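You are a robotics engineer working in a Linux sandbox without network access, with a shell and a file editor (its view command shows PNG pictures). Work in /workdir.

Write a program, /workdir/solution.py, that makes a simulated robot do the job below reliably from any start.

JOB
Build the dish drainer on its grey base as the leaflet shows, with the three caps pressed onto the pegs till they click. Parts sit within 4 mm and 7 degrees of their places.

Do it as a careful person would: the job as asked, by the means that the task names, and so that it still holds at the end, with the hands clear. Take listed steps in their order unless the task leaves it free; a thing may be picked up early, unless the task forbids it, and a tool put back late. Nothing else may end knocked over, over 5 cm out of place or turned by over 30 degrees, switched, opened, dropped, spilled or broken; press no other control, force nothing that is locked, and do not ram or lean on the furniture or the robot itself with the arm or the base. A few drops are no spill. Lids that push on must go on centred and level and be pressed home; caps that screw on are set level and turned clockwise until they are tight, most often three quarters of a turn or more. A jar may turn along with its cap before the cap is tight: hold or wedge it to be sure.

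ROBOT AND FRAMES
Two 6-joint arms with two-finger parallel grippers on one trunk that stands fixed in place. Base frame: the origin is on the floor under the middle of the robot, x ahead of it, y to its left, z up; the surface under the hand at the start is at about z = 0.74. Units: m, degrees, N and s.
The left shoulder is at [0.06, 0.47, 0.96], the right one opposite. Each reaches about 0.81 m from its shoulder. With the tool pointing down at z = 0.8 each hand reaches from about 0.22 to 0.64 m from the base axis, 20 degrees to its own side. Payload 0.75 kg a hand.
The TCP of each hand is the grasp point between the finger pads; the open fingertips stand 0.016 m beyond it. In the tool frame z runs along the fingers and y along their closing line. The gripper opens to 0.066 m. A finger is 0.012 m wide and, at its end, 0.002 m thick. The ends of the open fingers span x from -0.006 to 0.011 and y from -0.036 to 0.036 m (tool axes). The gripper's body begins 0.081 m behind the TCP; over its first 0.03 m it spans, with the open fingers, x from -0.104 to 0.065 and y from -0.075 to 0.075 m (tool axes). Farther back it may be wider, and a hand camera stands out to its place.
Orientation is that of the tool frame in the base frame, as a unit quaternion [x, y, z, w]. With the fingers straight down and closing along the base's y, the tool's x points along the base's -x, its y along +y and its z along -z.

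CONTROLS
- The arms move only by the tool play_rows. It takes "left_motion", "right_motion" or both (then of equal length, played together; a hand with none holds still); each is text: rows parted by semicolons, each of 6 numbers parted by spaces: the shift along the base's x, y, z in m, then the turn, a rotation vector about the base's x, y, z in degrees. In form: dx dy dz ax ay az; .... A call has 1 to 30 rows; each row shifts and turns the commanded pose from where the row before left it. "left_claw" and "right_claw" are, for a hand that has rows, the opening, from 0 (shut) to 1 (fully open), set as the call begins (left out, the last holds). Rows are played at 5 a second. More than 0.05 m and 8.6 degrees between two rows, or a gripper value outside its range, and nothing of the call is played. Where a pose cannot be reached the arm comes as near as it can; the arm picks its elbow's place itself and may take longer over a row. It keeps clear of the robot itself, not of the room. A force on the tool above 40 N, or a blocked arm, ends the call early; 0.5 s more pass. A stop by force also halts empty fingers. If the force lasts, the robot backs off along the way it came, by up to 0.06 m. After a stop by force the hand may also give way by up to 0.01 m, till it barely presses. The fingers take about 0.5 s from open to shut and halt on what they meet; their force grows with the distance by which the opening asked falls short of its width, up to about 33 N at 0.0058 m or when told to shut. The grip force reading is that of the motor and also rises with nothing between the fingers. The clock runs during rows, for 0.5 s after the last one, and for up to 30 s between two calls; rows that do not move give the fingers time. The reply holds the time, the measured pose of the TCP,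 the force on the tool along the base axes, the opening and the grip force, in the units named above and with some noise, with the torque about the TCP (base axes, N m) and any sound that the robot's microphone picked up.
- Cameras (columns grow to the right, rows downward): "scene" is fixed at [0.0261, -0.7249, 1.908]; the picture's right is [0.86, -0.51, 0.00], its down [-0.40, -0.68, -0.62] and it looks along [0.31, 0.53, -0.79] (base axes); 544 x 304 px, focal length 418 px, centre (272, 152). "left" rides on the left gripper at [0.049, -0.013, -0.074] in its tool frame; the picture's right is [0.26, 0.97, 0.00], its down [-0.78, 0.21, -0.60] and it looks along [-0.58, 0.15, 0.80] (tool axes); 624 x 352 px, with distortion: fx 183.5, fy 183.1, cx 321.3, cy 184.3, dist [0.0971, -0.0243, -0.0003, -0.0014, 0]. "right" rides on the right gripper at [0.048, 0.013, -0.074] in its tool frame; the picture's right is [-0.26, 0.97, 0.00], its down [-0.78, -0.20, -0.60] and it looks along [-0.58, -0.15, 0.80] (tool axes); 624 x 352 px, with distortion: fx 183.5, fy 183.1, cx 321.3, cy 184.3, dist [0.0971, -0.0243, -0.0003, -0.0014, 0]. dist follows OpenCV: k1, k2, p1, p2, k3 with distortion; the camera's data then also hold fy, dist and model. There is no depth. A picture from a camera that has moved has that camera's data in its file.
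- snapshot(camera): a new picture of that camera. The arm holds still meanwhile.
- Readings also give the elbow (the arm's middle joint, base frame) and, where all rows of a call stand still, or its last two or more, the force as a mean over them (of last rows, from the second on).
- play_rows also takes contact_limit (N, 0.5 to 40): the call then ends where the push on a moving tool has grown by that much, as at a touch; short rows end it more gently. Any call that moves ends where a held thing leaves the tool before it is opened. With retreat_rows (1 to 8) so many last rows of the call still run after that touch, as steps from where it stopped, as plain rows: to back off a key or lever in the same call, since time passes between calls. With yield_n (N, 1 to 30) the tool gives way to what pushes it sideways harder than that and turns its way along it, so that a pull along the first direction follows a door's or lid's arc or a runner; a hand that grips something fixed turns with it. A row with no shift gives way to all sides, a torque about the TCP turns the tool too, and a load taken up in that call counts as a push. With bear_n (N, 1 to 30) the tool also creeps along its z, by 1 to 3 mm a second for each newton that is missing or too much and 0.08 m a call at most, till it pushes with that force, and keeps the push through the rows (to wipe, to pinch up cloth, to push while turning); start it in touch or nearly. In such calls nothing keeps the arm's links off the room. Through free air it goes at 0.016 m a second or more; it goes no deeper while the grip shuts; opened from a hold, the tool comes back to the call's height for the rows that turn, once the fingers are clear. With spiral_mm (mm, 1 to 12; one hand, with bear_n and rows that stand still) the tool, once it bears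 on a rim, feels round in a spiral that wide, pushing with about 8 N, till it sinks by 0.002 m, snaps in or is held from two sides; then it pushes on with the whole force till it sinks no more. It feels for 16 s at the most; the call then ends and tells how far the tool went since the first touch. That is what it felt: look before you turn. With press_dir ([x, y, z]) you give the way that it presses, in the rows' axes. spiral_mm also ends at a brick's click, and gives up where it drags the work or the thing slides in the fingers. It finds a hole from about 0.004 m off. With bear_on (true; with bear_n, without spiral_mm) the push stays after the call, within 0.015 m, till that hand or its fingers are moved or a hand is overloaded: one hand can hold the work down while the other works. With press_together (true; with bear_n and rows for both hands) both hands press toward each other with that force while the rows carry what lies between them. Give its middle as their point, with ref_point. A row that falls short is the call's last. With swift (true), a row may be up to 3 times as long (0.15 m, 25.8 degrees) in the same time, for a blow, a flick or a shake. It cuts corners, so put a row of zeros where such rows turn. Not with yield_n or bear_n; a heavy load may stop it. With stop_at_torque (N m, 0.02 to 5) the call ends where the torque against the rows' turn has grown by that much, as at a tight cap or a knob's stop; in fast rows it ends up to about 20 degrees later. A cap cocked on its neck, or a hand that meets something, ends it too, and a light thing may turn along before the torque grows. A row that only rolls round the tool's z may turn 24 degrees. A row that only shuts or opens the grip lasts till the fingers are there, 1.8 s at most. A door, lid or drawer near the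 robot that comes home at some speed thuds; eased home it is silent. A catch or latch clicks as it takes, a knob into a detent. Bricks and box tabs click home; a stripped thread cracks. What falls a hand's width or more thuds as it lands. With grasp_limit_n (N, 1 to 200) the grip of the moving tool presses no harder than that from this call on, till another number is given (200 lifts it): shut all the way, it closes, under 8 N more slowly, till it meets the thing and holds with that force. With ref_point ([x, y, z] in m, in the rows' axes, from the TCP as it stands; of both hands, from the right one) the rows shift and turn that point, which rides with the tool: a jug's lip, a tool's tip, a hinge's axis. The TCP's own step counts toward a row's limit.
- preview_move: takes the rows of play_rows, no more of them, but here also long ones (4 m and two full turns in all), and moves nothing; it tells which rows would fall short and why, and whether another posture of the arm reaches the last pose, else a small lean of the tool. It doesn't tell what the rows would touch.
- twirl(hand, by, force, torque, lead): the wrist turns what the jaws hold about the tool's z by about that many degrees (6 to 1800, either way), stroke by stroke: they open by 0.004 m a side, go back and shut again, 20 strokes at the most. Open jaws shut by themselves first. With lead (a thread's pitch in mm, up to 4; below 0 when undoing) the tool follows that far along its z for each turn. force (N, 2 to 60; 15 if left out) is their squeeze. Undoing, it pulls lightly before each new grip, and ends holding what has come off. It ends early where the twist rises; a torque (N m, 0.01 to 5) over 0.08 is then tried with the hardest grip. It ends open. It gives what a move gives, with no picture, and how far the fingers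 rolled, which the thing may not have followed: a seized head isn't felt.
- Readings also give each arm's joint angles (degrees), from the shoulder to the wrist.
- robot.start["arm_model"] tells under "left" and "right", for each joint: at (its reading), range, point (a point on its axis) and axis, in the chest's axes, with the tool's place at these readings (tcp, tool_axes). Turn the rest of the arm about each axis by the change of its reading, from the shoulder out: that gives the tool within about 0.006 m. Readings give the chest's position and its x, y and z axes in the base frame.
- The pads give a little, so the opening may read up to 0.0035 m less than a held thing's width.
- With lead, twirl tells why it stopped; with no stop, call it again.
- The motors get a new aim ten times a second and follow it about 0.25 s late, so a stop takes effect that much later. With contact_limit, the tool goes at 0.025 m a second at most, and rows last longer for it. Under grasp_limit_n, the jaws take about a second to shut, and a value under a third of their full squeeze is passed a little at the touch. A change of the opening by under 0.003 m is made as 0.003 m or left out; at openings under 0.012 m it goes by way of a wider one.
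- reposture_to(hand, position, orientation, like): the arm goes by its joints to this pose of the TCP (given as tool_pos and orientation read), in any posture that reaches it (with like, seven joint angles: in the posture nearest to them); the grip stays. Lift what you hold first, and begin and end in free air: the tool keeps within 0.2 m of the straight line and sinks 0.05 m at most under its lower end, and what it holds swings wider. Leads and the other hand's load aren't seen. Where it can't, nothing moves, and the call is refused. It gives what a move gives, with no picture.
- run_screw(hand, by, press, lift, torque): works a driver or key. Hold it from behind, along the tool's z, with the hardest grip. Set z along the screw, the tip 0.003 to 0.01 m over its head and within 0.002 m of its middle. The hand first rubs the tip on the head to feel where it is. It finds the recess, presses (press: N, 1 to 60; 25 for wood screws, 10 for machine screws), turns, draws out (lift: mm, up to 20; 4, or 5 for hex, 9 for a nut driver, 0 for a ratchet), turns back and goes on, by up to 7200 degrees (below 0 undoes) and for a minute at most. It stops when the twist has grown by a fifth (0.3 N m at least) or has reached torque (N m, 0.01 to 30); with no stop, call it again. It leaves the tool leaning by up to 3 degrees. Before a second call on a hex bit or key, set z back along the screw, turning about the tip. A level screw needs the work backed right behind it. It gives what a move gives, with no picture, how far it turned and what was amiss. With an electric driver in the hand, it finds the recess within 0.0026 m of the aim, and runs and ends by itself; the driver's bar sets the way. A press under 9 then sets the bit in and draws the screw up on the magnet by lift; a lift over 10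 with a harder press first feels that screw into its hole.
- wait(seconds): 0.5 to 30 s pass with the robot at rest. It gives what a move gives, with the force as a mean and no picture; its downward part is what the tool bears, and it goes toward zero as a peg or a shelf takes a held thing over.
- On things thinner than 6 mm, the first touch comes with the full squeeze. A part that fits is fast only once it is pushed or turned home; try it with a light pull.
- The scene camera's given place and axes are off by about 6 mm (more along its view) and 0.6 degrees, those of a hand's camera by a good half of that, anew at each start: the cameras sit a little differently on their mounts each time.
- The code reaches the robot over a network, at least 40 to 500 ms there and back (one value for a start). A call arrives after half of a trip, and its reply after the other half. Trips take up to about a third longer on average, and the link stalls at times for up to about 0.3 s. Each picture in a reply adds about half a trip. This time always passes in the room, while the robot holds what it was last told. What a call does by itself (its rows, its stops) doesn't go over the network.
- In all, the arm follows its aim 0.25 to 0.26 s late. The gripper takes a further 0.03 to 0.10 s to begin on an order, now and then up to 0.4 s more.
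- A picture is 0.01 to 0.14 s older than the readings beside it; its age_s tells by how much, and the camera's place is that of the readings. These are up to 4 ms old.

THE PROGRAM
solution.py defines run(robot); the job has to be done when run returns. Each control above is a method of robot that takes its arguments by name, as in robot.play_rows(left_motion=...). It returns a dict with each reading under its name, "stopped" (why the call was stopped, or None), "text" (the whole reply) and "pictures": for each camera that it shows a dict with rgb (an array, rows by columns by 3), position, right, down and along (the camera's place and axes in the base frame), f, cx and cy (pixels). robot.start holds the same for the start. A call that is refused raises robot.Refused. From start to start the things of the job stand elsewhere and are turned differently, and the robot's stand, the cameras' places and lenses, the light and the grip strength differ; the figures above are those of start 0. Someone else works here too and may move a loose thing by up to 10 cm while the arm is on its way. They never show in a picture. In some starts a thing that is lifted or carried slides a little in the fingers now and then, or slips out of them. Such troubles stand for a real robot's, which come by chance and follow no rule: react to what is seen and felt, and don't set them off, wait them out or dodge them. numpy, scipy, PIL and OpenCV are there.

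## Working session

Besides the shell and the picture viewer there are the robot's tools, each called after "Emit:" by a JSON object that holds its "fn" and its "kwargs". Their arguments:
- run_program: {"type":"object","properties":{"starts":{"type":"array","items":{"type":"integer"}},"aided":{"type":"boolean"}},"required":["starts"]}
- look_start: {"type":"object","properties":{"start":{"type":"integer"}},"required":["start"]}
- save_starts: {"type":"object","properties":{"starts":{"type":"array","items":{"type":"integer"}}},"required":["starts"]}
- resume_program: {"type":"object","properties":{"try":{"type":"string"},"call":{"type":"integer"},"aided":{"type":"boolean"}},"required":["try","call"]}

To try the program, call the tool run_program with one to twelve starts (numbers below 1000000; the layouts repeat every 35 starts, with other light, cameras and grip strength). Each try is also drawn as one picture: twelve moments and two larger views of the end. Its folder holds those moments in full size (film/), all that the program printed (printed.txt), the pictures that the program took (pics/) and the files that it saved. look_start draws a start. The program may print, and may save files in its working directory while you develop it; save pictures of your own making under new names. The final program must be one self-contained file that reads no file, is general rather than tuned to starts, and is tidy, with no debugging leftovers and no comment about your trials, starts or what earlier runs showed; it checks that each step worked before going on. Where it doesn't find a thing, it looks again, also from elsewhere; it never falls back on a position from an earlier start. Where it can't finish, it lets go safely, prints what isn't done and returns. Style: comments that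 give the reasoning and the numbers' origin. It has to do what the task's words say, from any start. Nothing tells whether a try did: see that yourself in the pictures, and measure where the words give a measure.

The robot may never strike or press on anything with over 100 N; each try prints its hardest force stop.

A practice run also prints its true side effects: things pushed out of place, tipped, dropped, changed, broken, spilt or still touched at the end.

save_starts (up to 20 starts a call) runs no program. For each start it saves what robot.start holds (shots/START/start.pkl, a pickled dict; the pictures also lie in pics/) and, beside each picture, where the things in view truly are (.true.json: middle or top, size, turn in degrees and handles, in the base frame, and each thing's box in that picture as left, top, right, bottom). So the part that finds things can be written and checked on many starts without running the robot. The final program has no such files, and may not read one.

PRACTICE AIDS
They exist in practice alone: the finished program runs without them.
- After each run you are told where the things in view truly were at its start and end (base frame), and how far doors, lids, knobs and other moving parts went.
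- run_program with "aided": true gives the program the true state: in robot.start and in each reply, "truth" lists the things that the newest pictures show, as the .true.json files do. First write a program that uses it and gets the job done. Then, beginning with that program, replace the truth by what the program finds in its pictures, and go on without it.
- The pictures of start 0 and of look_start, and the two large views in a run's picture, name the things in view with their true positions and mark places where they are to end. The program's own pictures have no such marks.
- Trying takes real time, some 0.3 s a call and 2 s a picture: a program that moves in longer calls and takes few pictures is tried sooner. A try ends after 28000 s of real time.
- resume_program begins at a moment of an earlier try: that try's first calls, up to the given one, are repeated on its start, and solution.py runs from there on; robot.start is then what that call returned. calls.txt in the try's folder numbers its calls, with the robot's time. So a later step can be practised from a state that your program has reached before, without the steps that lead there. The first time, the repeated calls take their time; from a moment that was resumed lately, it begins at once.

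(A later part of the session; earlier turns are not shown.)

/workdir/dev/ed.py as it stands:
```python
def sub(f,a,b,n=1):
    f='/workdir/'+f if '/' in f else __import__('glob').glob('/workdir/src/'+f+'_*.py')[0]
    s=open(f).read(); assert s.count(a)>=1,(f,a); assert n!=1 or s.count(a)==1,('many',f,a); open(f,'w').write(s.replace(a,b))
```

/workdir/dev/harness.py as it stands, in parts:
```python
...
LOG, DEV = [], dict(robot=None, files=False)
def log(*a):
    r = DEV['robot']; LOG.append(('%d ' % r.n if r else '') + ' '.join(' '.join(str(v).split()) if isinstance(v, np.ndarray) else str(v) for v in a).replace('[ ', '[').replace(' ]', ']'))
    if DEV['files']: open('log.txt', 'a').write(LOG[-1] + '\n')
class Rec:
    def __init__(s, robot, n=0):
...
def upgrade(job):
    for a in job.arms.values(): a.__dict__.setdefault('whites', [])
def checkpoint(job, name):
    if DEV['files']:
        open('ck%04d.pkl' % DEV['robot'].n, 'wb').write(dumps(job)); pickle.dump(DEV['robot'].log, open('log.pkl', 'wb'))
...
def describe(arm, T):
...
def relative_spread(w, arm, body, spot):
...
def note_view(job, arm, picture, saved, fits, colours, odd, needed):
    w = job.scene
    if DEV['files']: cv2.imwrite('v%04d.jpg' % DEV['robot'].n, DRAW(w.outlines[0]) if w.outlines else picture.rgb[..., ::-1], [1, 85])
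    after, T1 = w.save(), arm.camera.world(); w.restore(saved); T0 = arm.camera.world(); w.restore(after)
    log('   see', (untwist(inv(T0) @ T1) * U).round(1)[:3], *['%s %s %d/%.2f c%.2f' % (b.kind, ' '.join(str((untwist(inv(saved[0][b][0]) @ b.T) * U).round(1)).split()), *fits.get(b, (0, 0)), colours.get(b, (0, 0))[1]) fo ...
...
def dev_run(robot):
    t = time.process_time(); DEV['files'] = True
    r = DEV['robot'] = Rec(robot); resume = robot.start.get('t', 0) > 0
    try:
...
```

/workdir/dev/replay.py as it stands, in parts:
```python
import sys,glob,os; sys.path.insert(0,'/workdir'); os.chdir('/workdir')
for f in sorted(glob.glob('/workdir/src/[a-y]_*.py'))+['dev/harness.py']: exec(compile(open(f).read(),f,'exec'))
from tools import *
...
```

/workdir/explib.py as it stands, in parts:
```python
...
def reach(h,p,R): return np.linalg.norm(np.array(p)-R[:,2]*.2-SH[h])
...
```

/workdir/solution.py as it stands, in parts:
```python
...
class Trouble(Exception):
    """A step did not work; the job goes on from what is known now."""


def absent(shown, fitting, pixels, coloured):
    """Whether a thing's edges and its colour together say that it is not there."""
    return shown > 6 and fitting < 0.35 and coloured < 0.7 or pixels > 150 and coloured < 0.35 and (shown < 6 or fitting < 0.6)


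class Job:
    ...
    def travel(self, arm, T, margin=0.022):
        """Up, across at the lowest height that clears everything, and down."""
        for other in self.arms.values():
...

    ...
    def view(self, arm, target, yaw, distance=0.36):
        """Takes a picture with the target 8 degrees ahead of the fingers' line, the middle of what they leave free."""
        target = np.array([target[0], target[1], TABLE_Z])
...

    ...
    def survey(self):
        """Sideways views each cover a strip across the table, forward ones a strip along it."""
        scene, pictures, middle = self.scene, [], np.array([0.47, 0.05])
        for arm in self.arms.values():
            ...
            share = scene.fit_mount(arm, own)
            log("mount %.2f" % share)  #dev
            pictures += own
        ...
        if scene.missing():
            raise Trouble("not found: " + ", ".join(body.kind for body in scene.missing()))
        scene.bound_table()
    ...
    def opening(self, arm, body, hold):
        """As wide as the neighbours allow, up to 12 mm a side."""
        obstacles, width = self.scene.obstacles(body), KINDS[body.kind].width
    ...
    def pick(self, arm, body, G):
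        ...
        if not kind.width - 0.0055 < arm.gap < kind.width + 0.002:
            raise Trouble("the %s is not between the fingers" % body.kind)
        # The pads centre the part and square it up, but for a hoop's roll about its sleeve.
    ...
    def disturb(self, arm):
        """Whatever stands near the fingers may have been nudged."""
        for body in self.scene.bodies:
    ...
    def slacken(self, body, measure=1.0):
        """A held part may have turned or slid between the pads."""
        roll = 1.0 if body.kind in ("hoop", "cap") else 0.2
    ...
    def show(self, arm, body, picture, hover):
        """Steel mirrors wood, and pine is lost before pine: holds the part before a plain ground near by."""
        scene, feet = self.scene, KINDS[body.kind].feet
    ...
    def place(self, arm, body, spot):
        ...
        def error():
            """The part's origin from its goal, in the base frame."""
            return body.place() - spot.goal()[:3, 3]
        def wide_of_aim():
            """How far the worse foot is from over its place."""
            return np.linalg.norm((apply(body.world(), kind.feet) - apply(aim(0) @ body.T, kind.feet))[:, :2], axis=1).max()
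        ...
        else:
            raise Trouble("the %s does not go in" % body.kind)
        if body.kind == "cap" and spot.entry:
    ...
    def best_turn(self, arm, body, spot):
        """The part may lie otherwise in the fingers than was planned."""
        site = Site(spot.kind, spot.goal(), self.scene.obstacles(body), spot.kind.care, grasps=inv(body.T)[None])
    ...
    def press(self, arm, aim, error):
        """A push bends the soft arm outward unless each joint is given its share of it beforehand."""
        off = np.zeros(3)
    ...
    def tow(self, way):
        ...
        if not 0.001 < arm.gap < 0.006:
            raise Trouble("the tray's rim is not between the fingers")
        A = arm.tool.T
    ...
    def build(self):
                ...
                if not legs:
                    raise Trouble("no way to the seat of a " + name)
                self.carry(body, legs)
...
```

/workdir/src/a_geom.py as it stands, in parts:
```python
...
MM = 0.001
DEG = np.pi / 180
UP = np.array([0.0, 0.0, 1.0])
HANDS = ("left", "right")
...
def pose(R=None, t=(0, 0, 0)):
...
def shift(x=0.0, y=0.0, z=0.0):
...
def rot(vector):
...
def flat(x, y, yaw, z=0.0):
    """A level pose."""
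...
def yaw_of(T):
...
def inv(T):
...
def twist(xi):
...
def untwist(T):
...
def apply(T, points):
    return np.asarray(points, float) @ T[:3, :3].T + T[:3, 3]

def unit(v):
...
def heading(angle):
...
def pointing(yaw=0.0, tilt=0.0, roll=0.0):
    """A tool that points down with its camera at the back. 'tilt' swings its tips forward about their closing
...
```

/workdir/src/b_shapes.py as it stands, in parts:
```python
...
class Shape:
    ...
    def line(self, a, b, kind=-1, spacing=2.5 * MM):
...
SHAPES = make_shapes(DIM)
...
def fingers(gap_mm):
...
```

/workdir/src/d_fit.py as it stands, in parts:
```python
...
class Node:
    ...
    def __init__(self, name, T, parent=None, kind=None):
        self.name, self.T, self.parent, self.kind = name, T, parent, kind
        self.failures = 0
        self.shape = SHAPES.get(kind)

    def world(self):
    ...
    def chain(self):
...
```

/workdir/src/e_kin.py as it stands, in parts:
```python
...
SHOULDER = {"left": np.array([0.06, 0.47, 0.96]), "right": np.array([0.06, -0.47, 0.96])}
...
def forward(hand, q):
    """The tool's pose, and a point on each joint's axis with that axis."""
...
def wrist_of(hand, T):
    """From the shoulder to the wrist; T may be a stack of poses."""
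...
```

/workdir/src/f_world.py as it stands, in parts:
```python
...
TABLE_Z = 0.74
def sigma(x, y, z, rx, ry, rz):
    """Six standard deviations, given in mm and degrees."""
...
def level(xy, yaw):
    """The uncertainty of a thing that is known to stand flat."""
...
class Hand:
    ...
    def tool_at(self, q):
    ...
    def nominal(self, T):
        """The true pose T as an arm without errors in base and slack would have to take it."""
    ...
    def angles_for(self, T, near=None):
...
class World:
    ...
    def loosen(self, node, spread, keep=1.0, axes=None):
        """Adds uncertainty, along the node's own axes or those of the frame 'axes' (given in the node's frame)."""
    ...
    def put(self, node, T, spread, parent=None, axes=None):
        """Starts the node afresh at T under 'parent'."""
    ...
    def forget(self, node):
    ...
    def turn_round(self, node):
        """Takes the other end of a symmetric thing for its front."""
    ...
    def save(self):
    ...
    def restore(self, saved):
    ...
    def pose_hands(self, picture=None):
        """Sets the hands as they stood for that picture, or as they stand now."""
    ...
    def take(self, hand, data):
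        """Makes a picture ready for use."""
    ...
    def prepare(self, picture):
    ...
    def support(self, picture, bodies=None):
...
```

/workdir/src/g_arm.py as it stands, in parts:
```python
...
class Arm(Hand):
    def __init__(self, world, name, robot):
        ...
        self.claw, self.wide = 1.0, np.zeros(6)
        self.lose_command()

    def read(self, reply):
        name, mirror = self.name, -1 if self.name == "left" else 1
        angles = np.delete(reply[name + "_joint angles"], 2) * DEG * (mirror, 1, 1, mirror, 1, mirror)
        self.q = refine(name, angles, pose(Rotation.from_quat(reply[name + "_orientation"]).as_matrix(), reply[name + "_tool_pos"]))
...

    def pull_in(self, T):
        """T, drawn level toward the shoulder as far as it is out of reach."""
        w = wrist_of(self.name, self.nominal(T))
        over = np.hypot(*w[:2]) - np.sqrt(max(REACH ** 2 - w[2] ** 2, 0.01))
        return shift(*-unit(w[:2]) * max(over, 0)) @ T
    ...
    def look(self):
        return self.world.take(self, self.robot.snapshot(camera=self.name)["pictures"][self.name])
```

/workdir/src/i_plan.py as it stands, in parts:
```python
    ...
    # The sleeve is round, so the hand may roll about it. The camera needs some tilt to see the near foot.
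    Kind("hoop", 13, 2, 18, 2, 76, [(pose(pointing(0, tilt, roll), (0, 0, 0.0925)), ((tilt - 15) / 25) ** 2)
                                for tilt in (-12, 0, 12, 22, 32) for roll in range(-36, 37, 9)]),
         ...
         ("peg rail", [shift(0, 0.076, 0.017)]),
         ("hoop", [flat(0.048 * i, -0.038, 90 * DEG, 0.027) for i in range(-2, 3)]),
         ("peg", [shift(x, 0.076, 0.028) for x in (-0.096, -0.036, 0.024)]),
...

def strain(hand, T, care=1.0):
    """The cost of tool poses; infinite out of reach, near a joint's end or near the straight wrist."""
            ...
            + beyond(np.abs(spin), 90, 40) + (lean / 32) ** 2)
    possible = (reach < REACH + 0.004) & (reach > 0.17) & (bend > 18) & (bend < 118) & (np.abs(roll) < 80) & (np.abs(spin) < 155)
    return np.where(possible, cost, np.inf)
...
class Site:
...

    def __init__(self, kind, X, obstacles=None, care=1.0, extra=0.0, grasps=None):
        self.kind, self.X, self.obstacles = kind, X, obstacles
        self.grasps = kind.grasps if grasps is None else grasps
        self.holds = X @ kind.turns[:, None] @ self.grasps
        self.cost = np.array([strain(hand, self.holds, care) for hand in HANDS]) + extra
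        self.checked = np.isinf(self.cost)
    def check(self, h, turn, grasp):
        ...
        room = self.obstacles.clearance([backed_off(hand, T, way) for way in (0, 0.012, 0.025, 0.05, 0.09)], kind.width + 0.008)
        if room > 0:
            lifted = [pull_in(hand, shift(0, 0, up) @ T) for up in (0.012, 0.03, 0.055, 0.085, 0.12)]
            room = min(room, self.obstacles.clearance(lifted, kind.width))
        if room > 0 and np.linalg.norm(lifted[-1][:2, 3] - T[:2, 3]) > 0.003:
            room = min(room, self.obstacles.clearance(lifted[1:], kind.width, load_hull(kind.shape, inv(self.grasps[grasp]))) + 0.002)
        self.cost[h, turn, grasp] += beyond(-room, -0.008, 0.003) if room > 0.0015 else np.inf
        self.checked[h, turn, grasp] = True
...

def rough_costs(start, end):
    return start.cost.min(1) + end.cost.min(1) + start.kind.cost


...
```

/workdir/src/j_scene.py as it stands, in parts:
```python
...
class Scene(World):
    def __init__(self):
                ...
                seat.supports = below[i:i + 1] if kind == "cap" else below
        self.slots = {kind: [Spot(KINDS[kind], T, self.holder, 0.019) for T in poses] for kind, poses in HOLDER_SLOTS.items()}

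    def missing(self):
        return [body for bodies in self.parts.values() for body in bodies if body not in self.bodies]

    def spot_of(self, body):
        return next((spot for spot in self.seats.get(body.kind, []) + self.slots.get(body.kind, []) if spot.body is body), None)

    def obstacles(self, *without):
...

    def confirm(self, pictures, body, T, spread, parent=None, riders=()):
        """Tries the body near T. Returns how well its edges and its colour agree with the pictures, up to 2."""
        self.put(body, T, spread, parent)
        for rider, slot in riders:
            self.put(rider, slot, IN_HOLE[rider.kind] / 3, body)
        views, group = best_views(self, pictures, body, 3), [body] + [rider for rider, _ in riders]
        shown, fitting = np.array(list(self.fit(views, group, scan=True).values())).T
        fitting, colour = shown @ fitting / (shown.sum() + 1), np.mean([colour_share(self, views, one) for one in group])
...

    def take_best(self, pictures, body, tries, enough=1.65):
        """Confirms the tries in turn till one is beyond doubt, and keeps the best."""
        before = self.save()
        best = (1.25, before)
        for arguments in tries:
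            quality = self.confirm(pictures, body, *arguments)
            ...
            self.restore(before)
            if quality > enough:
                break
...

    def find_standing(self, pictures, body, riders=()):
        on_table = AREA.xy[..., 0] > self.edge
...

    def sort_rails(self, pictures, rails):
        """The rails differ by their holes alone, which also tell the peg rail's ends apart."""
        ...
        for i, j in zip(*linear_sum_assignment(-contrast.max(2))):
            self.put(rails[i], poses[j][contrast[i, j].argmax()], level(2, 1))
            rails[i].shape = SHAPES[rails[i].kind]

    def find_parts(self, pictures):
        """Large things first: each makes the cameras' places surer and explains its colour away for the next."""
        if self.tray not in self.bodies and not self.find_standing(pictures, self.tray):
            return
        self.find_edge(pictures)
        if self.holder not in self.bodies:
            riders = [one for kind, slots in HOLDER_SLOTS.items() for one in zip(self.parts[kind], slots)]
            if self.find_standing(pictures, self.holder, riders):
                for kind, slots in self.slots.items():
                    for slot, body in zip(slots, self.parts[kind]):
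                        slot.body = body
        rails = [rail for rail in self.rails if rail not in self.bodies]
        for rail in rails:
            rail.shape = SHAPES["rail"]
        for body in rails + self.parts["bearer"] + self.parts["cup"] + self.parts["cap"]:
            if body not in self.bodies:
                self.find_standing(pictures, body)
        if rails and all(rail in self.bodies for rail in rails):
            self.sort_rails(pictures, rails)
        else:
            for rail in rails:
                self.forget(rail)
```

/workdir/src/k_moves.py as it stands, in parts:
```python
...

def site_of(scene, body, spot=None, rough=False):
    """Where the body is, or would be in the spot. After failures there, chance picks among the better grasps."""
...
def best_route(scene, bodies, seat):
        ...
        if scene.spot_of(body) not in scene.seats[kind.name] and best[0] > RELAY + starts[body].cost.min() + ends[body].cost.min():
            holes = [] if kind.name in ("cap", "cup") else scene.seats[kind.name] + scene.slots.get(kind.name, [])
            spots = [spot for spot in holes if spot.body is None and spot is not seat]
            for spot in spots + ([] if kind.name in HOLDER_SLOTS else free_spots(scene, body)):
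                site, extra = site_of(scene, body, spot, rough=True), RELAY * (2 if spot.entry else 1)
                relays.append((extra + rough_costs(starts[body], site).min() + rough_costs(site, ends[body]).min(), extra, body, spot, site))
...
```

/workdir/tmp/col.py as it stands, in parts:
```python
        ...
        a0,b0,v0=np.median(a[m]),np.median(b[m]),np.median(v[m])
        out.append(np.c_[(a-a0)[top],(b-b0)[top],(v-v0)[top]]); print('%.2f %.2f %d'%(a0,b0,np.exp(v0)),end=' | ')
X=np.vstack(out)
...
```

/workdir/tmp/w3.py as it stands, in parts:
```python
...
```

```bash
cd /workdir && python3 - <<'E'
exec(open('dev/ed.py').read())
sub('i',"flat(0.048 * i, -0.038, 90 * DEG, 0.027)","flat(0.048 * i, -0.038, 90 * DEG, 0.028)")
sub('i','"hoop", 13, 2, 18, 2, 76, ','"hoop", 13, 2, 17, 2, 76, ')
sub('d',"        self.failures = 0\n","        self.failures = self.doubts = 0\n")
# ---- scene
sub('j','''        self.slots = {kind: [Spot(KINDS[kind], T, self.holder, 0.019) for T in poses] for kind, poses in HOLDER_SLOTS.items()}
''','''        self.slots = {kind: [Spot(KINDS[kind], T, self.holder, 0.019) for T in poses] for kind, poses in HOLDER_SLOTS.items()}
        for kind, slots in self.slots.items():
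            for slot, body in zip(slots, self.parts[kind]):
                slot.body, body.T, body.parent = body, slot.T, self.holder
''')
sub('j','''    def spot_of(self, body):
        return next((spot for spot in self.seats.get(body.kind, []) + self.slots.get(body.kind, []) if spot.body is body), None)
''','''    def spots(self, kind):
        """The seats and slots for this sort of part, as far as what carries them is there."""
        return [spot for spot in self.seats.get(kind, []) + self.slots.get(kind, []) if all(seat.body for seat in spot.supports)]

    def spot_of(self, body):
        return next((spot for spot in self.seats.get(body.kind, []) + self.slots.get(body.kind, []) if spot.body is body), None)

    def vacate(self, body):
        if spot := self.spot_of(body):
            spot.body = None

    def lose(self, body):
        """The body is not where it was thought; that place is kept as where to look first."""
        self.forget(body)
        self.vacate(body)
        body.T, body.parent, body.doubts = body.world(), None, 0

    def settle(self, body):
        """Tells from a part's pose whether it is home in a seat or slot, stands on the table or lies astray."""
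        X, feet = body.world(), KINDS[body.kind].feet
        self.vacate(body)
        lean = np.cross(X[:3, 2], UP)
        upright = pose(rot(lean) @ X[:3, :3], X[:3, 3])
        for spot in self.spots(body.kind):
            off = apply(X, feet) - apply(spot.goal(), feet @ spot.kind.turns[:, :3, :3])
            # The task allows 4 mm and 7 degrees; what is seen may be off by a third of that.
            if spot.body is None and np.linalg.norm(off, axis=2).max(1).min() < 0.0028 and X[2, 2] > np.cos(5 * DEG):
                T = shift(0, 0, spot.goal()[2, 3] - X[2, 3]) @ (X if body.kind in IN_HOLE else upright)
                spot.body = body
                return self.put(body, inv(spot.parent.world()) @ T, IN_HOLE.get(body.kind, level(0.7, 0.3)), spot.parent)
        for floor, parent in ((TABLE_Z, None), (TABLE_Z + 0.006, self.tray)):
            if np.abs(apply(X, feet)[:, 2] - floor).max() < 0.0028 and X[2, 2] > np.cos(5 * DEG):
                T = shift(0, 0, floor - X[2, 3]) @ upright
                return self.put(body, T if parent is None else inv(parent.T) @ T, level(1, 0.5), parent)
        return self.put(body, X, sigma(1.5, 1.5, 1.5, 2, 1, 1))
''')
sub('j','''    def confirm(self, pictures, body, T, spread, parent=None, riders=()):
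        """Tries the body near T. Returns how well its edges and its colour agree with the pictures, up to 2."""
        self.put(body, T, spread, parent)
        for rider, slot in riders:
            self.put(rider, slot, IN_HOLE[rider.kind] / 3, body)
        views, group = best_views(self, pictures, body, 3), [body] + [rider for rider, _ in riders]
''','''    def riders(self, body):
        return [one for ones in self.parts.values() for one in ones if one.parent is body]

    def confirm(self, pictures, body, T, spread):
        """Tries the body near T. Returns how well its edges and its colour agree with the pictures, up to 2."""
        self.put(body, T, spread)
        for rider in self.riders(body):
            self.put(rider, rider.T, IN_HOLE.get(rider.kind, level(1, 0.5)) / 3, body)
        views, group = best_views(self, pictures, body, 3), [body] + self.riders(body)
''')
s=open('src/j_scene.py').read()
a=s.index("    def find_standing("); b=s.index("    def sort_rails(")
s=s[:a]+'''    def find_standing(self, pictures, body):
        on_table = AREA.xy[..., 0] > self.edge
        found = [T for score, T in find(self, pictures, body.kind, AREA, allowed=on_table) if score > 0.6]
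        if not self.riders(body):
            return self.take_best(pictures, body, [(T, level(6, 3)) for T in found])
        turned = [T @ flat(0, 0, turn) for T in found[:2] for turn in np.array((0, np.pi)) + np.pi * (T[:2, 0] @ body.T[:2, 0] < 0)]
        return self.take_best(pictures, body, [(T, level(8, 4)) for T in turned])

    def find_part(self, pictures, body):
        """One that was lost over a seat may have fallen into it."""
        seats = [spot.goal() for spot in self.spots(body.kind) if spot.body is None and spot.parent in self.bodies]
        tries = [(shift(0, 0, 0.003) @ T, sigma(3, 3, 4, 3, 3, 2)) for T in seats if np.linalg.norm(T[:2, 3] - body.T[:2, 3]) < 0.04]
        if self.take_best(pictures, body, tries, 1.55) or body.kind not in HOLDER_SLOTS and self.find_standing(pictures, body):
            return True
        return False

'''+s[b:]
a=s.index("    def find_parts(")
s=s[:a]+'''    def find_parts(self, pictures):
        """Large things first: each makes the cameras' places surer and explains its colour away for the next."""
        if self.tray not in self.bodies and not self.find_standing(pictures, self.tray):
            return
        if not self.edge:
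            self.find_edge(pictures)
        if self.holder not in self.bodies:
            self.find_standing(pictures, self.holder)
        wanted = [body for body in self.rails + [one for kind in ("bearer", "hoop", "peg", "cup", "cap") for one in self.parts[kind]]
                  if body not in self.bodies and body.parent is None]
        rails = [body for body in wanted if body in self.rails]
        for rail in rails:
            rail.shape = SHAPES["rail"]
        for body in wanted:
            self.find_part(pictures, body)
        if rails and all(rail in self.bodies for rail in rails):
            self.sort_rails(pictures, rails)
        else:
            for rail in rails:
                self.forget(rail)
        return [body for body in wanted if body in self.bodies]
'''
s=s.replace('''    def take_best(self, pictures, body, tries, enough=1.65):
        """Confirms the tries in turn till one is beyond doubt, and keeps the best."""
        before = self.save()
        best = (1.25, before)
''','''    def take_best(self, pictures, body, tries, least=1.25):
        """Confirms the tries in turn till one is beyond doubt, and keeps the best."""
        before = self.save()
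        best = (least, before)
''').replace("            if quality > enough:","            if quality > 1.65:")
s=s.replace('''self.find_standing(pictures, self.tray):
            return
''','''self.find_standing(pictures, self.tray):
            return []
''')
s=s.replace("            self.put(rails[i], poses[j][contrast[i, j].argmax()], level(2, 1))","            self.put(rails[i], poses[j][contrast[i, j].argmax()], level(2, 1))")
open('src/j_scene.py','w').write(s)
sub('a',"    return np.asarray(points, float) @ T[:3, :3].T + T[:3, 3]","    return np.asarray(points, float) @ T[:3, :3].T + T[:3, 3]")
sub('k','''            holes = [] if kind.name in ("cap", "cup") else scene.seats[kind.name] + scene.slots.get(kind.name, [])
            spots = [spot for spot in holes if spot.body is None and spot is not seat]
            for spot in spots + ([] if kind.name in HOLDER_SLOTS else free_spots(scene, body)):
''','''            for spot in [spot for spot in stops(scene, body) if spot is not seat]:
''')
sub('k','''def site_of(''','''def stops(scene, body):
    """Where a part can be left for a while. A cap would stay on a peg for good."""
    holes = [] if body.kind in ("cap", "cup") else [spot for spot in scene.spots(body.kind) if spot.body is None]
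    return holes + ([] if body.kind in HOLDER_SLOTS else free_spots(scene, body))


def site_of(''')
s=open('src/k_moves.py').read()
s+='''

def best_stop(scene, hand, body):
    """Where a part that is still held after some trouble goes best: into a seat, else somewhere to be taken anew."""
    seats = [seat for seat in scene.seats[body.kind] if seat.body is None and seat in scene.spots(body.kind)]
    h, obstacles, best = HANDS.index(hand), scene.obstacles(body), (np.inf, None)
    options = []
    for spot in seats + [spot for spot in stops(scene, body) if spot not in seats]:
        extra = (spot not in seats) * RELAY + 2 * RELAY * spot.failures + 5 * np.linalg.norm(spot.goal()[:3, 3] - body.place())
        options.append((Site(spot.kind, spot.goal(), obstacles, spot.kind.care, extra, inv(body.T)[None]), spot))
    for site, spot in sorted(options, key=lambda option: option[0].cost[h].min()):
        if site.cost[h].min() < best[0] and site.best_turn(h) is not None:
            best = min(best, (site.cost[h].min(), spot), key=lambda option: option[0])
    return best[1]
'''
open('src/k_moves.py','w').write(s)
sub('i','''

def rough_costs(start, end):''','''
    def best_turn(self, h):
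        """For the first grasp; None if there is no room or reach in any."""
        while not self.check(h, self.cost[h, :, 0].argmin(), 0):
            pass
        return self.kind.turns[self.cost[h, :, 0].argmin()] if np.isfinite(self.cost[h].min()) else None


def rough_costs(start, end):''')
sub('g','''                self.lose_command()
                raise Stopped(reply["stopped"] or "out of reach")
''','''                self.lose_command()
                if "commanded pose is now the measured one" in reply["text"]:
                    self.command = forward(self.name, self.q)[0]
                raise Stopped(reply["stopped"] or "out of reach")
''')
E
cat > src/m_job.py <<'E'


# ----------------------------------------------------------------------------
# The job
# ----------------------------------------------------------------------------
class Trouble(Exception):
    """A step did not work; the job goes on from what is known now."""


def absent(shown, fitting, pixels, coloured):
    """Whether a thing's edges and its colour together say that it is not there."""
    return shown > 6 and fitting < 0.35 and coloured < 0.7 or pixels > 150 and coloured < 0.35 and (shown < 6 or fitting < 0.6)


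def between_fingers(arm, body):
    """The pads give by up to 3.5 mm."""
    return -0.0055 < arm.gap - KINDS[body.kind].width < 0.004


class Job:
    def __init__(self, robot):
        self.scene = Scene()
        self.arms = self.scene.hands = {name: Arm(self.scene, name, robot) for name in HANDS}
        self.load = dict.fromkeys(self.arms.values())
        self.sweeps, self.tray_set = 0, False

    # ---- getting about ----
    def travel(self, arm, T, margin=0.022):
        for other in self.arms.values():
            if other is not arm:
                self.park(other)
        self.fly(arm, T, margin)

    def fly(self, arm, T, margin=0.022):
        """Up, across at the lowest height that clears everything, and down."""
        A, body = arm.tool_at(arm.q), self.load[arm]
        obstacles = self.scene.obstacles(body)
        hull = None if body is None else load_hull(body.shape, body.T)
        gap = arm.claw * FULL_GAP if body is None else arm.gap
        # Tall things that are lost are most likely still standing near by.
        lowest = max(min(A[2, 3], T[2, 3]), 0.9 if self.scene.missing() else 0)
        for z in np.arange(lowest, max(lowest + 0.001, 1.09), 0.015):
            top = [arm.pull_in(shift(0, 0, max(z - P[2, 3], 0)) @ P) for P in (A, T)]
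            path = arm.across(*top)
            if obstacles.clearance(top[:1] + path, gap, hull) > margin:
                break
        if z > A[2, 3] + 0.002:
            arm.climb(A, z)
        arm.through(path)
        if z > T[2, 3] + 0.002:
            arm.climb(T, T[2, 3], z)

    def park(self, arm):
        T = pose(pointing(), SHOULDER[arm.name] * (1, 1.1, 1) + (0.2, 0, 0.07))
        if arm.miss(T) > 0.05:
            self.fly(arm, T, 0.04)

    def view(self, arm, target, yaw, distance=0.36):
        """Takes a picture with the target 8 degrees ahead of the fingers' line, the middle of what they leave free."""
        target = np.array([target[0], target[1], TABLE_Z])
        outward = unit((target - SHOULDER[arm.name]) * (1, 1, 0))
        for lean in sorted(range(-24, 41, 4), key=lambda lean: abs(lean - 1)):
            R = rot(np.cross(outward, UP) * lean * DEG) @ pointing(yaw)
            T = pose(R, target - R @ (arm.camera.T[:3, 3] + distance * unit(np.array([-0.15, 0, 1]))))
            if np.isfinite(strain(arm.name, T)):
                break
        else:
            T = arm.pull_in(pose(rot(np.cross(outward, UP) * 25 * DEG) @ pointing(yaw), target - 0.12 * outward + 0.27 * UP))
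        body = self.load[arm]
        hull = None if body is None else load_hull(body.shape, body.T)
        obstacles = self.scene.obstacles(body)
        for _ in range(8):
            if obstacles.clearance([T], arm.gap, hull) > 0.03:
                break
            T = arm.pull_in(shift(0, 0, 0.015) @ T)
        self.travel(arm, T, 0.03)
        return arm.look()

    # ---- seeing ----
    def sweep(self):
        """Sideways views each cover a strip across the table, forward ones a strip along it.
        Each further sweep looks from other places."""
        scene, pictures = self.scene, []
        middle = scene.tray.T[:2, 3] if scene.tray.T[0, 3] else np.array([0.47, 0.05])
        off = 0.06 * np.sqrt(self.sweeps) * heading(2.4 * self.sweeps + 0.8)[:2]
        self.sweeps += 1
        for arm, side in zip(self.arms.values(), (1, -1)):
            if self.load[arm] is None and any(self.load.values()):
                continue
            for ahead, aside, yaw in ((0, 0, -80), (0, 0.05, -25), (-0.15, 0.14, -10), (0, 0.29, -80), (0, 0.52, -70), (0.03, 0.38, 0)):
                pictures.append(self.view(arm, middle + off + (ahead, side * aside), side * yaw))
                if len(pictures) == 1 and scene.tray not in scene.bodies:
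                    score, T = find(scene, pictures, "tray", AREA, count=1)[0]
                    middle = T[:2, 3] if score > 0.6 else middle
        return pictures

    def survey(self):
        """Finds the parts and the arms' errors together."""
        scene, pictures = self.scene, []
        for arm in self.arms.values():
            self.park(arm)
        fresh = scene.save()
        for _ in range(3):
            pictures = pictures[-12:] + self.sweep()
            scene.restore(fresh)
            for arm in self.arms.values():
                share = scene.fit_mount(arm, [picture for picture in pictures if picture.hand is arm])
                log("mount %.2f" % share)  #dev
            for picture in pictures:
                scene.pose_hands(picture)
                scene.prepare(picture)
            before = scene.save()
            align(scene, pictures, Plane((0.15, -0.7), (0.8, 0.8), 0.007))
            scene.find_parts(pictures)
            scene.refit(pictures, before, scene.prior)
            if not scene.missing():
                return scene.bound_table()
        raise Trouble("not found: " + ", ".join(body.kind for body in scene.missing()))

    def take_in(self, picture, body=None):
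        """Fits what is near, but for things that are not where they were. Returns what shows of each."""
        scene = self.scene
        scene.pose_hands(picture)
        eye = picture.hand.camera.place()
        near = [one for one in scene.bodies if np.linalg.norm(one.place() - eye) < eye[2] - TABLE_Z + 0.17 + 0.7 * one.shape.high.max()]
        saved = scene.save()
        fits = scene.fit([picture], near, scan=True)
        colours = scene.support(picture)
        odd = [one for one in near if absent(*fits[one], *colours[one])]
        note_view(self, picture.hand, picture, saved, fits, colours, odd, [body] if body else [])  #dev
        if odd:
            scene.restore(saved)
            fits.update(scene.fit([picture], [one for one in near if one not in odd], scan=True))
        for one in near:
            one.doubts = one.doubts + 1 if one in odd else one.doubts * (colours[one][0] < 150)
        return {one: (*fits.get(one, (0, 0)), *colours[one]) for one in scene.bodies}

    def see(self, arm, body, *needed):
        """Takes a picture. The body is also tried farther from where it was: it may have slid in the fingers.
        It and the other needed things have to be there. Returns the picture."""
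        scene, picture = self.scene, arm.look()
        seen, held = self.take_in(picture, body), body is self.load[arm]
        for measure in (6, 18) if held else (1,):
            saved, before = scene.save(), body.world()
            if held:
                self.slacken(body, measure)
            else:
                scene.loosen(body, level(8, 5) if abs(before[2, 3] - TABLE_Z) < 0.002 else sigma(3, 3, 4, 4, 4, 3))
            wide = scene.fit([picture], [body], scan=True)[body]
            if np.prod(wide) > 1.12 * np.prod(seen[body][:2]) + 3:
                log("   WIDE", np.round(wide, 2), (untwist(inv(saved[0][body][0]) @ body.T) * U).round(1))  #dev
                # So large a shift may be larger still, along a bar, or the fit may have taken the neighbour.
                moved = not held and np.linalg.norm(body.place() - before[:3, 3]) > 0.007
                seen[body] = (99, 0, 999, 0) if moved else (*wide, *scene.support(picture)[body])
            else:
                scene.restore(saved)
            if not absent(*seen[body]):
                break
        for one in (*needed, body):
            if absent(*seen[one]):
                if one is not self.load[arm]:
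                    scene.lose(one)
                raise Trouble("the %s is not where it was" % one.kind)
        body.doubts = 0
        return picture

    def search(self):
        """Looks for what is missing, first round where it was and then over the whole table."""
        scene = self.scene
        for body in scene.bodies:
            if body.doubts > 2 and body in scene.bodies and body not in self.load.values():
                scene.lose(body)
        for wide in (False, True, True):
            lost = [body for body in scene.missing() if body.parent is None]
            if not lost:
                return
            log("SEARCH", wide, *[(body.kind, body.place().round(3)) for body in lost])  #dev
            pictures = self.sweep() if wide else [picture for body in lost[:2] for picture in self.look_round(body.place())]
            for picture in pictures:
                self.take_in(picture)
            checkpoint(self, "search")  #dev
            for body in scene.find_parts(pictures):
                scene.settle(body)
                log("  found", body.kind, body.place().round(3), scene.spot_of(body) is not None)  #dev
        if scene.missing():
            raise Trouble("not found: " + ", ".join(body.kind for body in scene.missing()))

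    def look_round(self, place):
        """Four views from different sides, by the nearer hand or by the one that is at work."""
        arm = min(self.arms.values(), key=lambda arm: np.linalg.norm(place - SHOULDER[arm.name]) - (self.load[arm] is not None))
        azimuth = np.arctan2(*(place - SHOULDER[arm.name])[1::-1])
        return [self.view(arm, place + 0.05 * heading(azimuth + (aside * DEG)), azimuth / DEG + yaw, 0.29)
                for aside, yaw in ((180, 0), (-90, 55), (0, 0), (90, -55))]

    # ---- handling ----
    def opening(self, arm, body, hold):
        """As wide as the neighbours allow, up to 12 mm a side."""
        obstacles, width = self.scene.obstacles(body), KINDS[body.kind].width
        poses = [backed_off(arm.name, hold, way) for way in (0, 0.012, 0.025, 0.05)]
        gaps = np.minimum(width + np.array([0.024, 0.018, 0.013, 0.008]), FULL_GAP)
        return max(gaps, key=lambda gap: min(obstacles.clearance(poses, gap), (gap - width) / 2))

    def approach(self, arm, body, G):
        for way in (0.06, 0.022, 0.0):
            T = backed_off(arm.name, body.world() @ G, way)
            if way > 0.05:
                self.travel(arm, T)
            else:
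                arm.settle(T, 1.5 * MM)
            self.see(arm, body, *body.chain()[1:])
        if arm.miss(body.world() @ G) > 1.0 * MM:
            arm.settle(body.world() @ G, 1.0 * MM)

    def pick(self, arm, body, G):
        scene = self.scene
        log("PICK", arm.name, body.kind, body.place().round(3), describe(arm, body.world() @ G))  #dev
        arm.claw = self.opening(arm, body, body.world() @ G) / FULL_GAP
        self.approach(arm, body, G)
        claw = arm.claw
        arm.grip(0)
        log("  shut", arm.gap, (untwist(inv(arm.tool.T) @ body.world() @ G) * U).round(1))  #dev
        if not between_fingers(arm, body):
            arm.grip(claw * FULL_GAP)
            body.failures += 1
            scene.lose(body)
            raise Trouble("the %s is not between the fingers" % body.kind)
        # The pads centre the part and square it up, but for a hoop's roll about its sleeve.
        T = twist(untwist(inv(arm.tool.T) @ body.world() @ G) * (1, 0, 1, body.kind == "hoop", 1, 0)) @ inv(G)
        scene.vacate(body)
        scene.put(body, T, sigma(0.7, 0.3, 0.7, 1.0 if body.kind in ("hoop", "cap") else 0.4, 1.5, 0.4), arm.tool, inv(T))
        self.load[arm] = body
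        self.disturb(arm)
        A = arm.tool.T
        arm.through([shift(0, 0, up) @ A for up in np.linspace(0.004, 0.028, 7)])
        self.see_held(arm)

    def see_held(self, arm, *needed):
        if not between_fingers(arm, self.load[arm]):
            raise Trouble("the %s has slipped out" % self.load[arm].kind)
        return self.see(arm, self.load[arm], *needed)

    def disturb(self, arm):
        """Whatever stands near the fingers may have been nudged."""
        for body in self.scene.bodies:
            if body.parent is None and distance_to(body.shape, body.T, arm.tool.place()) < 0.03:
                self.scene.loosen(body, sigma(0.4, 0.4, 0, 0, 0, 0.15))

    def slacken(self, body, measure=1.0):
        """A held part may have turned or slid between the pads."""
        roll = 1.0 if body.kind in ("hoop", "cap") else 0.2
        self.scene.loosen(body, sigma(0.5, 0.15, 0.5, roll, 1.5, 0.2) * measure, axes=inv(body.T))

    def show(self, arm, body, picture, hover):
        """Steel mirrors wood, and pine is lost before pine: holds the part before a plain ground near by."""
        scene, feet = self.scene, KINDS[body.kind].feet
        if scene.doubt(body, feet) < 0.5 * MM:
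            return False
        obstacles, hull = scene.obstacles(body), load_hull(body.shape, body.T)
        ways = np.array([(*(radius * heading(angle))[:2], up) for radius, up in ((0.022, 0), (0.04, 0.01), (0.07, 0.03), (0.12, 0.09))
                         for angle in np.arange(10) * 36 * DEG])
        options = [(scene.doubt(body, feet, scene.foresee(picture, body, T)) + np.linalg.norm(way) / 700, T)
                   for way in ways for T in [shift(*way) @ hover]
                   if np.isfinite(strain(arm.name, T)) and obstacles.clearance([T], arm.gap, hull) > 0.008]
        shown = False
        for expected, T in sorted(options, key=lambda option: option[0])[:2]:
            if scene.doubt(body, feet) > max(0.5 * MM, 1.2 * expected):
                self.fly(arm, T, 0.008)
                self.see_held(arm)
                log("  show", (T - hover)[:3, 3].round(3), "%.2f %.2f" % (expected / MM, scene.doubt(body, feet) / MM))  #dev
                shown = True
        return shown

    def place(self, arm, body, spot):
        scene, kind = self.scene, spot.kind
        turn, dither = self.best_turn(arm, body, spot), np.eye(4)
        needed = [seat.body for seat in spot.supports] + [spot.parent] * (spot.parent is not None)

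        def aim(height):
            return arm.pull_in(shift(0, 0, height) @ spot.goal() @ dither @ turn @ inv(body.T), 0.012)

        def error():
            """The part's origin from its goal, in the base frame."""
            return body.place() - spot.goal()[:3, 3]

        def wide_of_aim():
            """How far the worse foot is from over its place."""
            return np.linalg.norm((apply(body.world(), kind.feet) - apply(spot.goal() @ dither @ turn, kind.feet))[:, :2], axis=1).max()

        log("PLACE", arm.name, body.kind, spot.goal()[:3, 3].round(3), describe(arm, aim(0)))  #dev
        self.travel(arm, arm.pull_in(aim(spot.entry + 0.03)))
        for attempt in range(9):
            self.slacken(body, 0.5 if attempt == 0 else 1.0)
            picture = self.see_held(arm, *needed)
            for _ in range(2):
                if spot.entry and self.show(arm, body, picture, aim(spot.entry + 0.02)):
                    self.fly(arm, aim(spot.entry + 0.022), 0.008)
                arm.line(aim(spot.entry + 0.013))
                doubt = scene.doubt(body, kind.feet)
                self.see_held(arm, *needed)
                if scene.doubt(body, kind.feet) <= doubt:
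                    break
            if not spot.entry:
                break
            # After three misses the aim itself may be off, so the tries wander outward on a sunflower's spiral.
            dither = shift(*0.7 * MM * np.sqrt(max(attempt - 2, 0)) * heading(2.4 * attempt))
            for again in range(4):
                if again:
                    arm.line(aim(spot.entry + 0.012))
                for height in (0.007, 0.003):
                    arm.line(aim(spot.entry + height))
                if wide_of_aim() < (0.9 + 0.25 * again) * MM:
                    break
            e0 = error(), wide_of_aim() / MM, again  #dev
            inside = False
            for depth in (0.004, 0.010):
                arm.line(aim(max(spot.entry - depth, -0.001)), 0.002, learn=False)
                log("  plunge", (e0[0] / MM).round(1), "%.1f %d" % e0[1:], (error() / MM).round(1), "F", arm.force, "sd", relative_spread(scene, arm, body, spot), arm.heard)  #dev
                inside = error()[2] < spot.entry - 0.55 * depth
                if not inside or body.kind == "cap":
                    break
            dither = np.eye(4)
            if inside and self.push_home(arm, body, aim, error):
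                break
            A = arm.tool.T
            arm.line(shift(0, 0, spot.entry + 0.008 - error()[2]) @ A, 0.004, learn=False)
            arm.line(aim(spot.entry + 0.025))
        else:
            spot.failures += 1
            raise Trouble("the %s does not go in" % body.kind)
        if not spot.entry:
            self.lower(arm, aim, error)
        self.release(arm, body, spot, turn)

    def lower(self, arm, aim, error):
        for over in (0.001, 0.003, 0.005):
            arm.line(aim(-over), 0.003, learn=False)
            log("  down", (error() / MM).round(1), "F", arm.force)  #dev
            if error()[2] < 0.8 * MM:
                break

    def push_home(self, arm, body, aim, error):
        """The hand also goes down where the part stands on the rim and slides in the fingers, so this is looked at."""
        if body.kind == "cap":
            return self.press(arm, aim, error)
        self.lower(arm, aim, error)
        self.slacken(body)
        self.see_held(arm)
        log("  home", (error() / MM).round(1))  #dev
        return error()[2] < 5 * MM

    def best_turn(self, arm, body, spot):
        """The part may lie otherwise in the fingers than was planned."""
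        site = Site(spot.kind, spot.goal(), self.scene.obstacles(body), spot.kind.care, grasps=inv(body.T)[None], margin=-0.002)
        turn = site.best_turn(HANDS.index(arm.name))
        if turn is None:
            spot.failures += 1
            raise Trouble("no room to set the %s as it is held" % body.kind)
        return turn

    def press(self, arm, aim, error):
        """A push bends the soft arm outward unless each joint is given its share of it beforehand."""
        off = np.zeros(3)
        for force in range(4, 37, 3):
            off[:2] -= 0.4 * error()[:2]
            T = shift(*off) @ aim(error()[2] - 1.5 * MM)
            arm.follow([arm.angles_for(T, arm.q)], 1, False, np.array([0, 0, -force, 0, 0, 0]))
            log("  press", force, (error() / MM).round(1), "F", arm.force, arm.heard)  #dev
            if "snap" in arm.heard:
                break
        clicked = "snap" in arm.heard
        arm.line(shift(0, 0, 0.001) @ arm.tool.T, learn=False)
        return clicked

    def release(self, arm, body, spot, turn):
        scene = self.scene
        arm.line(arm.tool.T, learn=False)
        hold = arm.tool.T
        arm.grip(self.opening(arm, body, hold))
        self.load[arm] = None
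        goal = spot.goal() @ turn
        scene.put(body, goal if spot.parent is None else inv(spot.parent.world()) @ goal, sigma(1.2, 1.2, 1.5, 1, 1, 1), spot.parent)
        self.disturb(arm)
        arm.through([backed_off(arm.name, hold, way) for way in (0.006, 0.014, 0.025, 0.04)])
        self.see(arm, body)
        log("  END", (untwist(inv(spot.goal() @ turn) @ body.world()) * U).round(1))  #dev
        scene.settle(body)
        body.failures = 0
        if spot.entry and spot.body is not body:
            spot.failures += 1
            raise Trouble("the %s is not home" % body.kind)

    def carry(self, body, legs):
        for hand, G, spot in legs:
            arm = self.arms[hand]
            self.pick(arm, body, G)
            self.place(arm, body, spot)

    def tow(self, way):
        scene, tray = self.scene, self.scene.tray
        _, hand, G = best_tow(scene, way)
        if hand is None:
            return
        arm = self.arms[hand]
        log("TOW", hand, way.round(3), describe(arm, tray.T @ G))  #dev
        arm.claw = 0.018 / FULL_GAP
        self.approach(arm, tray, G)
        arm.grip(0)
        if not 0.001 < arm.gap < 0.006:
            raise Trouble("the tray's rim is not between the fingers")
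        A = arm.tool.T
        try:
            for _ in range(2):
                arm.line(shift(*way) @ A, 0.008, learn=False)
        finally:
            scene.put(tray, shift(*(arm.tool.T - A)[:2, 3]) @ tray.T, level(3, 3), axes=flat(*G[:2, 3], 0))
        hold = arm.tool.T
        arm.grip(0.018)
        arm.through([backed_off(hand, hold, up) for up in (0.01, 0.025, 0.05, 0.08)])
        self.see(arm, tray)
        log("  tray at", tray.T[:2, 3].round(3), yaw_of(tray.T) / DEG)  #dev

    # ---- the steps ----
    def set_tray(self):
        scene = self.scene
        way, turn = plan_tray(scene)
        if turn:
            scene.turn_round(scene.tray)
        if way.any():
            for body in in_the_way(scene, way):
                leg = best_aside(scene, body, way)
                if leg is None:
                    body.failures += 1
                    raise Trouble("no room to put the %s aside" % body.kind)
                self.carry(body, [leg])
            self.tow(way)
        self.tray_set = True

    def build(self):
        for name, seats in self.scene.seats.items():
            while any(seat.body is None for seat in seats):
                checkpoint(self, name)  #dev
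                body, legs = next_route(self.scene, name)
                if not legs:
                    raise GiveUp("no way to the seat of a " + name)
                self.carry(body, legs)
                self.search()

    def inspect(self):
        """Each part has to show in its seat, in views from both sides."""
        scene = self.scene
        seated = [seat.body for seats in scene.seats.values() for seat in seats]
        views = [self.take_in(self.view(arm, scene.tray.place(), yaw, 0.33))
                 for arm, yaws in zip(self.arms.values(), ((-20, -80), (20, 80))) for yaw in yaws]
        for body in seated:
            pixels, coloured = np.array([view[body][2:] for view in views]).T
            if pixels.sum() > 60 and pixels @ coloured < 0.5 * pixels.sum():
                scene.lose(body)
        if scene.missing():
            raise Trouble("not in its seat: " + ", ".join(body.kind for body in scene.missing()))

    def recover(self):
        """Frees the hands, finds what is missing and puts down what is still held."""
        for arm, body in self.load.items():
            if body is not None and not between_fingers(arm, body):
                self.scene.lose(body)
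                self.load[arm] = body = None
            if arm.tool.T[2, 3] < 0.92:
                if body is None and arm.claw == 0:
                    arm.grip(arm.gap + 0.008)
                A = arm.tool.T
                arm.through([backed_off(arm.name, A, way) if body is None else arm.pull_in(shift(0, 0, way) @ A)
                             for way in (0.006, 0.014, 0.025, 0.04)])
        self.search()
        for arm, body in self.load.items():
            if body is not None:
                spot = best_stop(self.scene, arm.name, body)
                if spot is None:
                    raise GiveUp("no place for the " + body.kind)
                self.place(arm, body, spot)

    def work(self):
        if self.scene.table is None:
            self.survey()
            checkpoint(self, "survey")  #dev
        self.search()
        if not self.tray_set:
            self.set_tray()
        self.build()
        self.inspect()

    def run(self):
        for troubles in range(25):
            try:
                if troubles:
                    self.recover()
                self.work()
                break
            except (Trouble, Stopped) as trouble:
                log("TROUBLE", trouble)  #dev
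                print("Trouble:", trouble)
                checkpoint(self, "trouble")  #dev
                if str(trouble).startswith("not found"):
                    break
            except GiveUp as reason:
                log("GIVEUP", reason)  #dev
                print("Giving up:", reason)
                break
        for arm in self.arms.values():
            if self.load[arm] is None:
                self.park(arm)

    def resume(self):  #dev
        if getattr(self, "mark", "") in ("trouble", "search"):  #dev
            try: self.recover()  #dev
            except (Trouble, Stopped) as trouble:  #dev
                log("TROUBLE", trouble); self.recover()  #dev
        self.run()  #dev
E
python3 - <<'E'
exec(open('/workdir/dev/ed.py').read())
sub('m','''def absent(''','''class GiveUp(Exception):
    """There is nothing left to try."""


def absent(''')
sub('g','''    def pull_in(self, T):
        """T, drawn level toward the shoulder as far as it is out of reach."""
        w = wrist_of(self.name, self.nominal(T))
        over = np.hypot(*w[:2]) - np.sqrt(max(REACH ** 2 - w[2] ** 2, 0.01))''','''    def pull_in(self, T, stretch=0.0):
        """T, drawn level toward the shoulder as far as it is out of reach."""
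        w = wrist_of(self.name, self.nominal(T))
        over = np.hypot(*w[:2]) - np.sqrt(max((REACH + stretch) ** 2 - w[2] ** 2, 0.01))''')
sub('i','''    def __init__(self, kind, X, obstacles=None, care=1.0, extra=0.0, grasps=None):
        self.kind, self.X, self.obstacles = kind, X, obstacles
''','''    def __init__(self, kind, X, obstacles=None, care=1.0, extra=0.0, grasps=None, margin=0.0015):
        self.kind, self.X, self.obstacles, self.margin = kind, X, obstacles, margin
''')
sub('i',"        self.cost = np.array([strain(hand, self.holds, care) for hand in HANDS]) + extra","        self.cost = np.array([strain(hand, self.holds, care, margin < 0) for hand in HANDS]) + extra")
sub('i',"def strain(hand, T, care=1.0):","def strain(hand, T, care=1.0, lenient=False):")
sub('i',"    possible = (reach < REACH + 0.004) & (reach > 0.17) & (bend > 18) & (bend < 118) & (np.abs(roll) < 80) & (np.abs(spin) < 155)",
"    possible = ((reach < REACH + 0.004 + 0.008 * lenient) & (reach > 0.17) & (bend > 18 - 5 * lenient) & (bend < 118 + 4 * lenient)\n                & (np.abs(roll) < 80 + 6 * lenient) & (np.abs(spin) < 155 + 10 * lenient))")
sub('i',"        if room > 0:\n","        if room > self.margin:\n")
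sub('i',"        if room > 0 and np.linalg","        if room > self.margin and np.linalg")
sub('i',"if room > 0.0015 else np.inf","if room > self.margin else np.inf")
sub('dev/harness.py',"    if DEV['files']:\n        open('ck","    job.mark = name\n    if DEV['files']:\n        open('ck")
sub('dev/harness.py',"a.__dict__.setdefault('whites', [])","a.__dict__.setdefault('whites', [])\n    job.__dict__.setdefault('sweeps', 1); job.__dict__.setdefault('tray_set', True)\n    for b in job.scene.index: b.__dict__.setdefault('doubts', 0)")
sub('dev/harness.py',"    if DEV['files']: cv2.imwrite('v%04d.jpg' % DEV['robot'].n,","    if DEV['files']: cv2.imwrite('v%04d.jpg' % getattr(picture, 'n', DEV['robot'].n),")
sub('g','''        return self.world.take(self, self.robot.snapshot(camera=self.name)["pictures"][self.name])''','''        picture = self.world.take(self, self.robot.snapshot(camera=self.name)["pictures"][self.name])
        picture.n = self.robot.n  #dev
        return picture''')
sub('dev/harness.py',"    t = time.process_time(); DEV['files'] = True\n","    t = time.process_time(); DEV['files'] = True; pickle.dump(robot.start, open('start.pkl', 'wb'))\n")
sub('dev/harness.py',"    after, T1 = w.save(), arm.camera.world(); w.restore(saved); T0 = arm.camera.world(); w.restore(after)","    after, T1 = w.save(), arm.camera.world(); w.restore(saved); T0 = arm.camera.world(); w.restore(after); needed = [b for b in needed if b in saved[0]]")
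E
export OMP_NUM_THREADS=1; python3 tmp/w3.py 030_start22 113 140 | grep -v plunge | cut -c1-150; cat tmp/f8.py | head -30
```

```text
End()
113 CK bearer t None
113 route bearer 1.2
113 PICK left bearer [0.332 0.38 0.74] reach 0.337 lean 15 q456 -5 47 -10
118    see [0.2 0. 0.1] bearer [-0. -0.1 0. 0. 0. 0.1] 71/0.88 c1.00
120    see [-0.1 -0.2 0.] bearer [-0. 0. -0. 0. 0. 0.] 54/0.84 c1.00
122    see [-0.1 -0. 0.1] bearer [0. 0. -0. 0. -0. -0.] 52/0.73 c1.00
123   shut 0.0189 [0.1 1. -1.1 -0. -0.2 -0.5]
125    see [-0. 0.1 -0.1] bearer [0.3 -0.1 0.1 -0. -0.1 0.2] 48/0.78 c1.00
125 PLACE left bearer [0.362 0.061 0.746] reach 0.480 lean 15 q456 18 46 108
129    see [-0.2 0.4 0.3] bearer [-0.1 0. -0.1 0. 0.3 0.1] 50/0.46 c1.00
129    WIDE [47.56 0.87] [-0.7 -0.1 -3. -0.7 0.7 0.3]
131    see [-0.1 0.1 0.1] bearer [-0.1 0. -0.1 -0.1 -0.1 -0.] 45/0.90 c1.00
137    see [-0. 0.1 -0.1] bearer [0.1 0. 0. 0. -0.3 -0.1] 43/0.93 c1.00
139    see [-0. 0. 0.] bearer [-0. 0. -0. 0. -0. -0.] 43/0.93 c1.00
3.0084729194641113
from sv import *
import replay
V=len(sys.argv)>1
for s in [int(a) for a in sys.argv[1:]] or (23,3,8,34,33,32,6,27):
    w,P=survey_data(f'029_start{s}'); t=time.time(); sh=[]; LOG.clear()
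    for h,a in w.hands.items():
        sh.append(w.fit_mount(a,P[h]))
        for p in P[h]: w.pose_hands(p); w.prepare(p)
    A=P['left']+P['right']; before=w.save()
    align(w,A,Plane((.15,-.7),(.8,.8),.007)); w.find_parts(A); e0=err(w.tray.T,'tray',s)
    r=w.refit(A,before,w.prior)
    print('\n'.join(l for l in LOG if V or 'holes' in l))
    print(s,'mount',np.round(sh,2),'edge %.3f'%w.edge,'tray',e0,err(w.tray.T,'tray',s),'missing',[b.kind for b in w.missing()],'%.1fs'%(time.time()-t))
    print('   ',*['%s%s%.2f'%(b.kind[0]+b.kind[-1],err(b.world(),b.kind,s)[:3 if 'l' in b.kind or 'r' in b.kind else 2] if b.kind!='cap' else b.place()[:2].round(2),r[b][1]) for b in w.bodies if b.parent is None])
```

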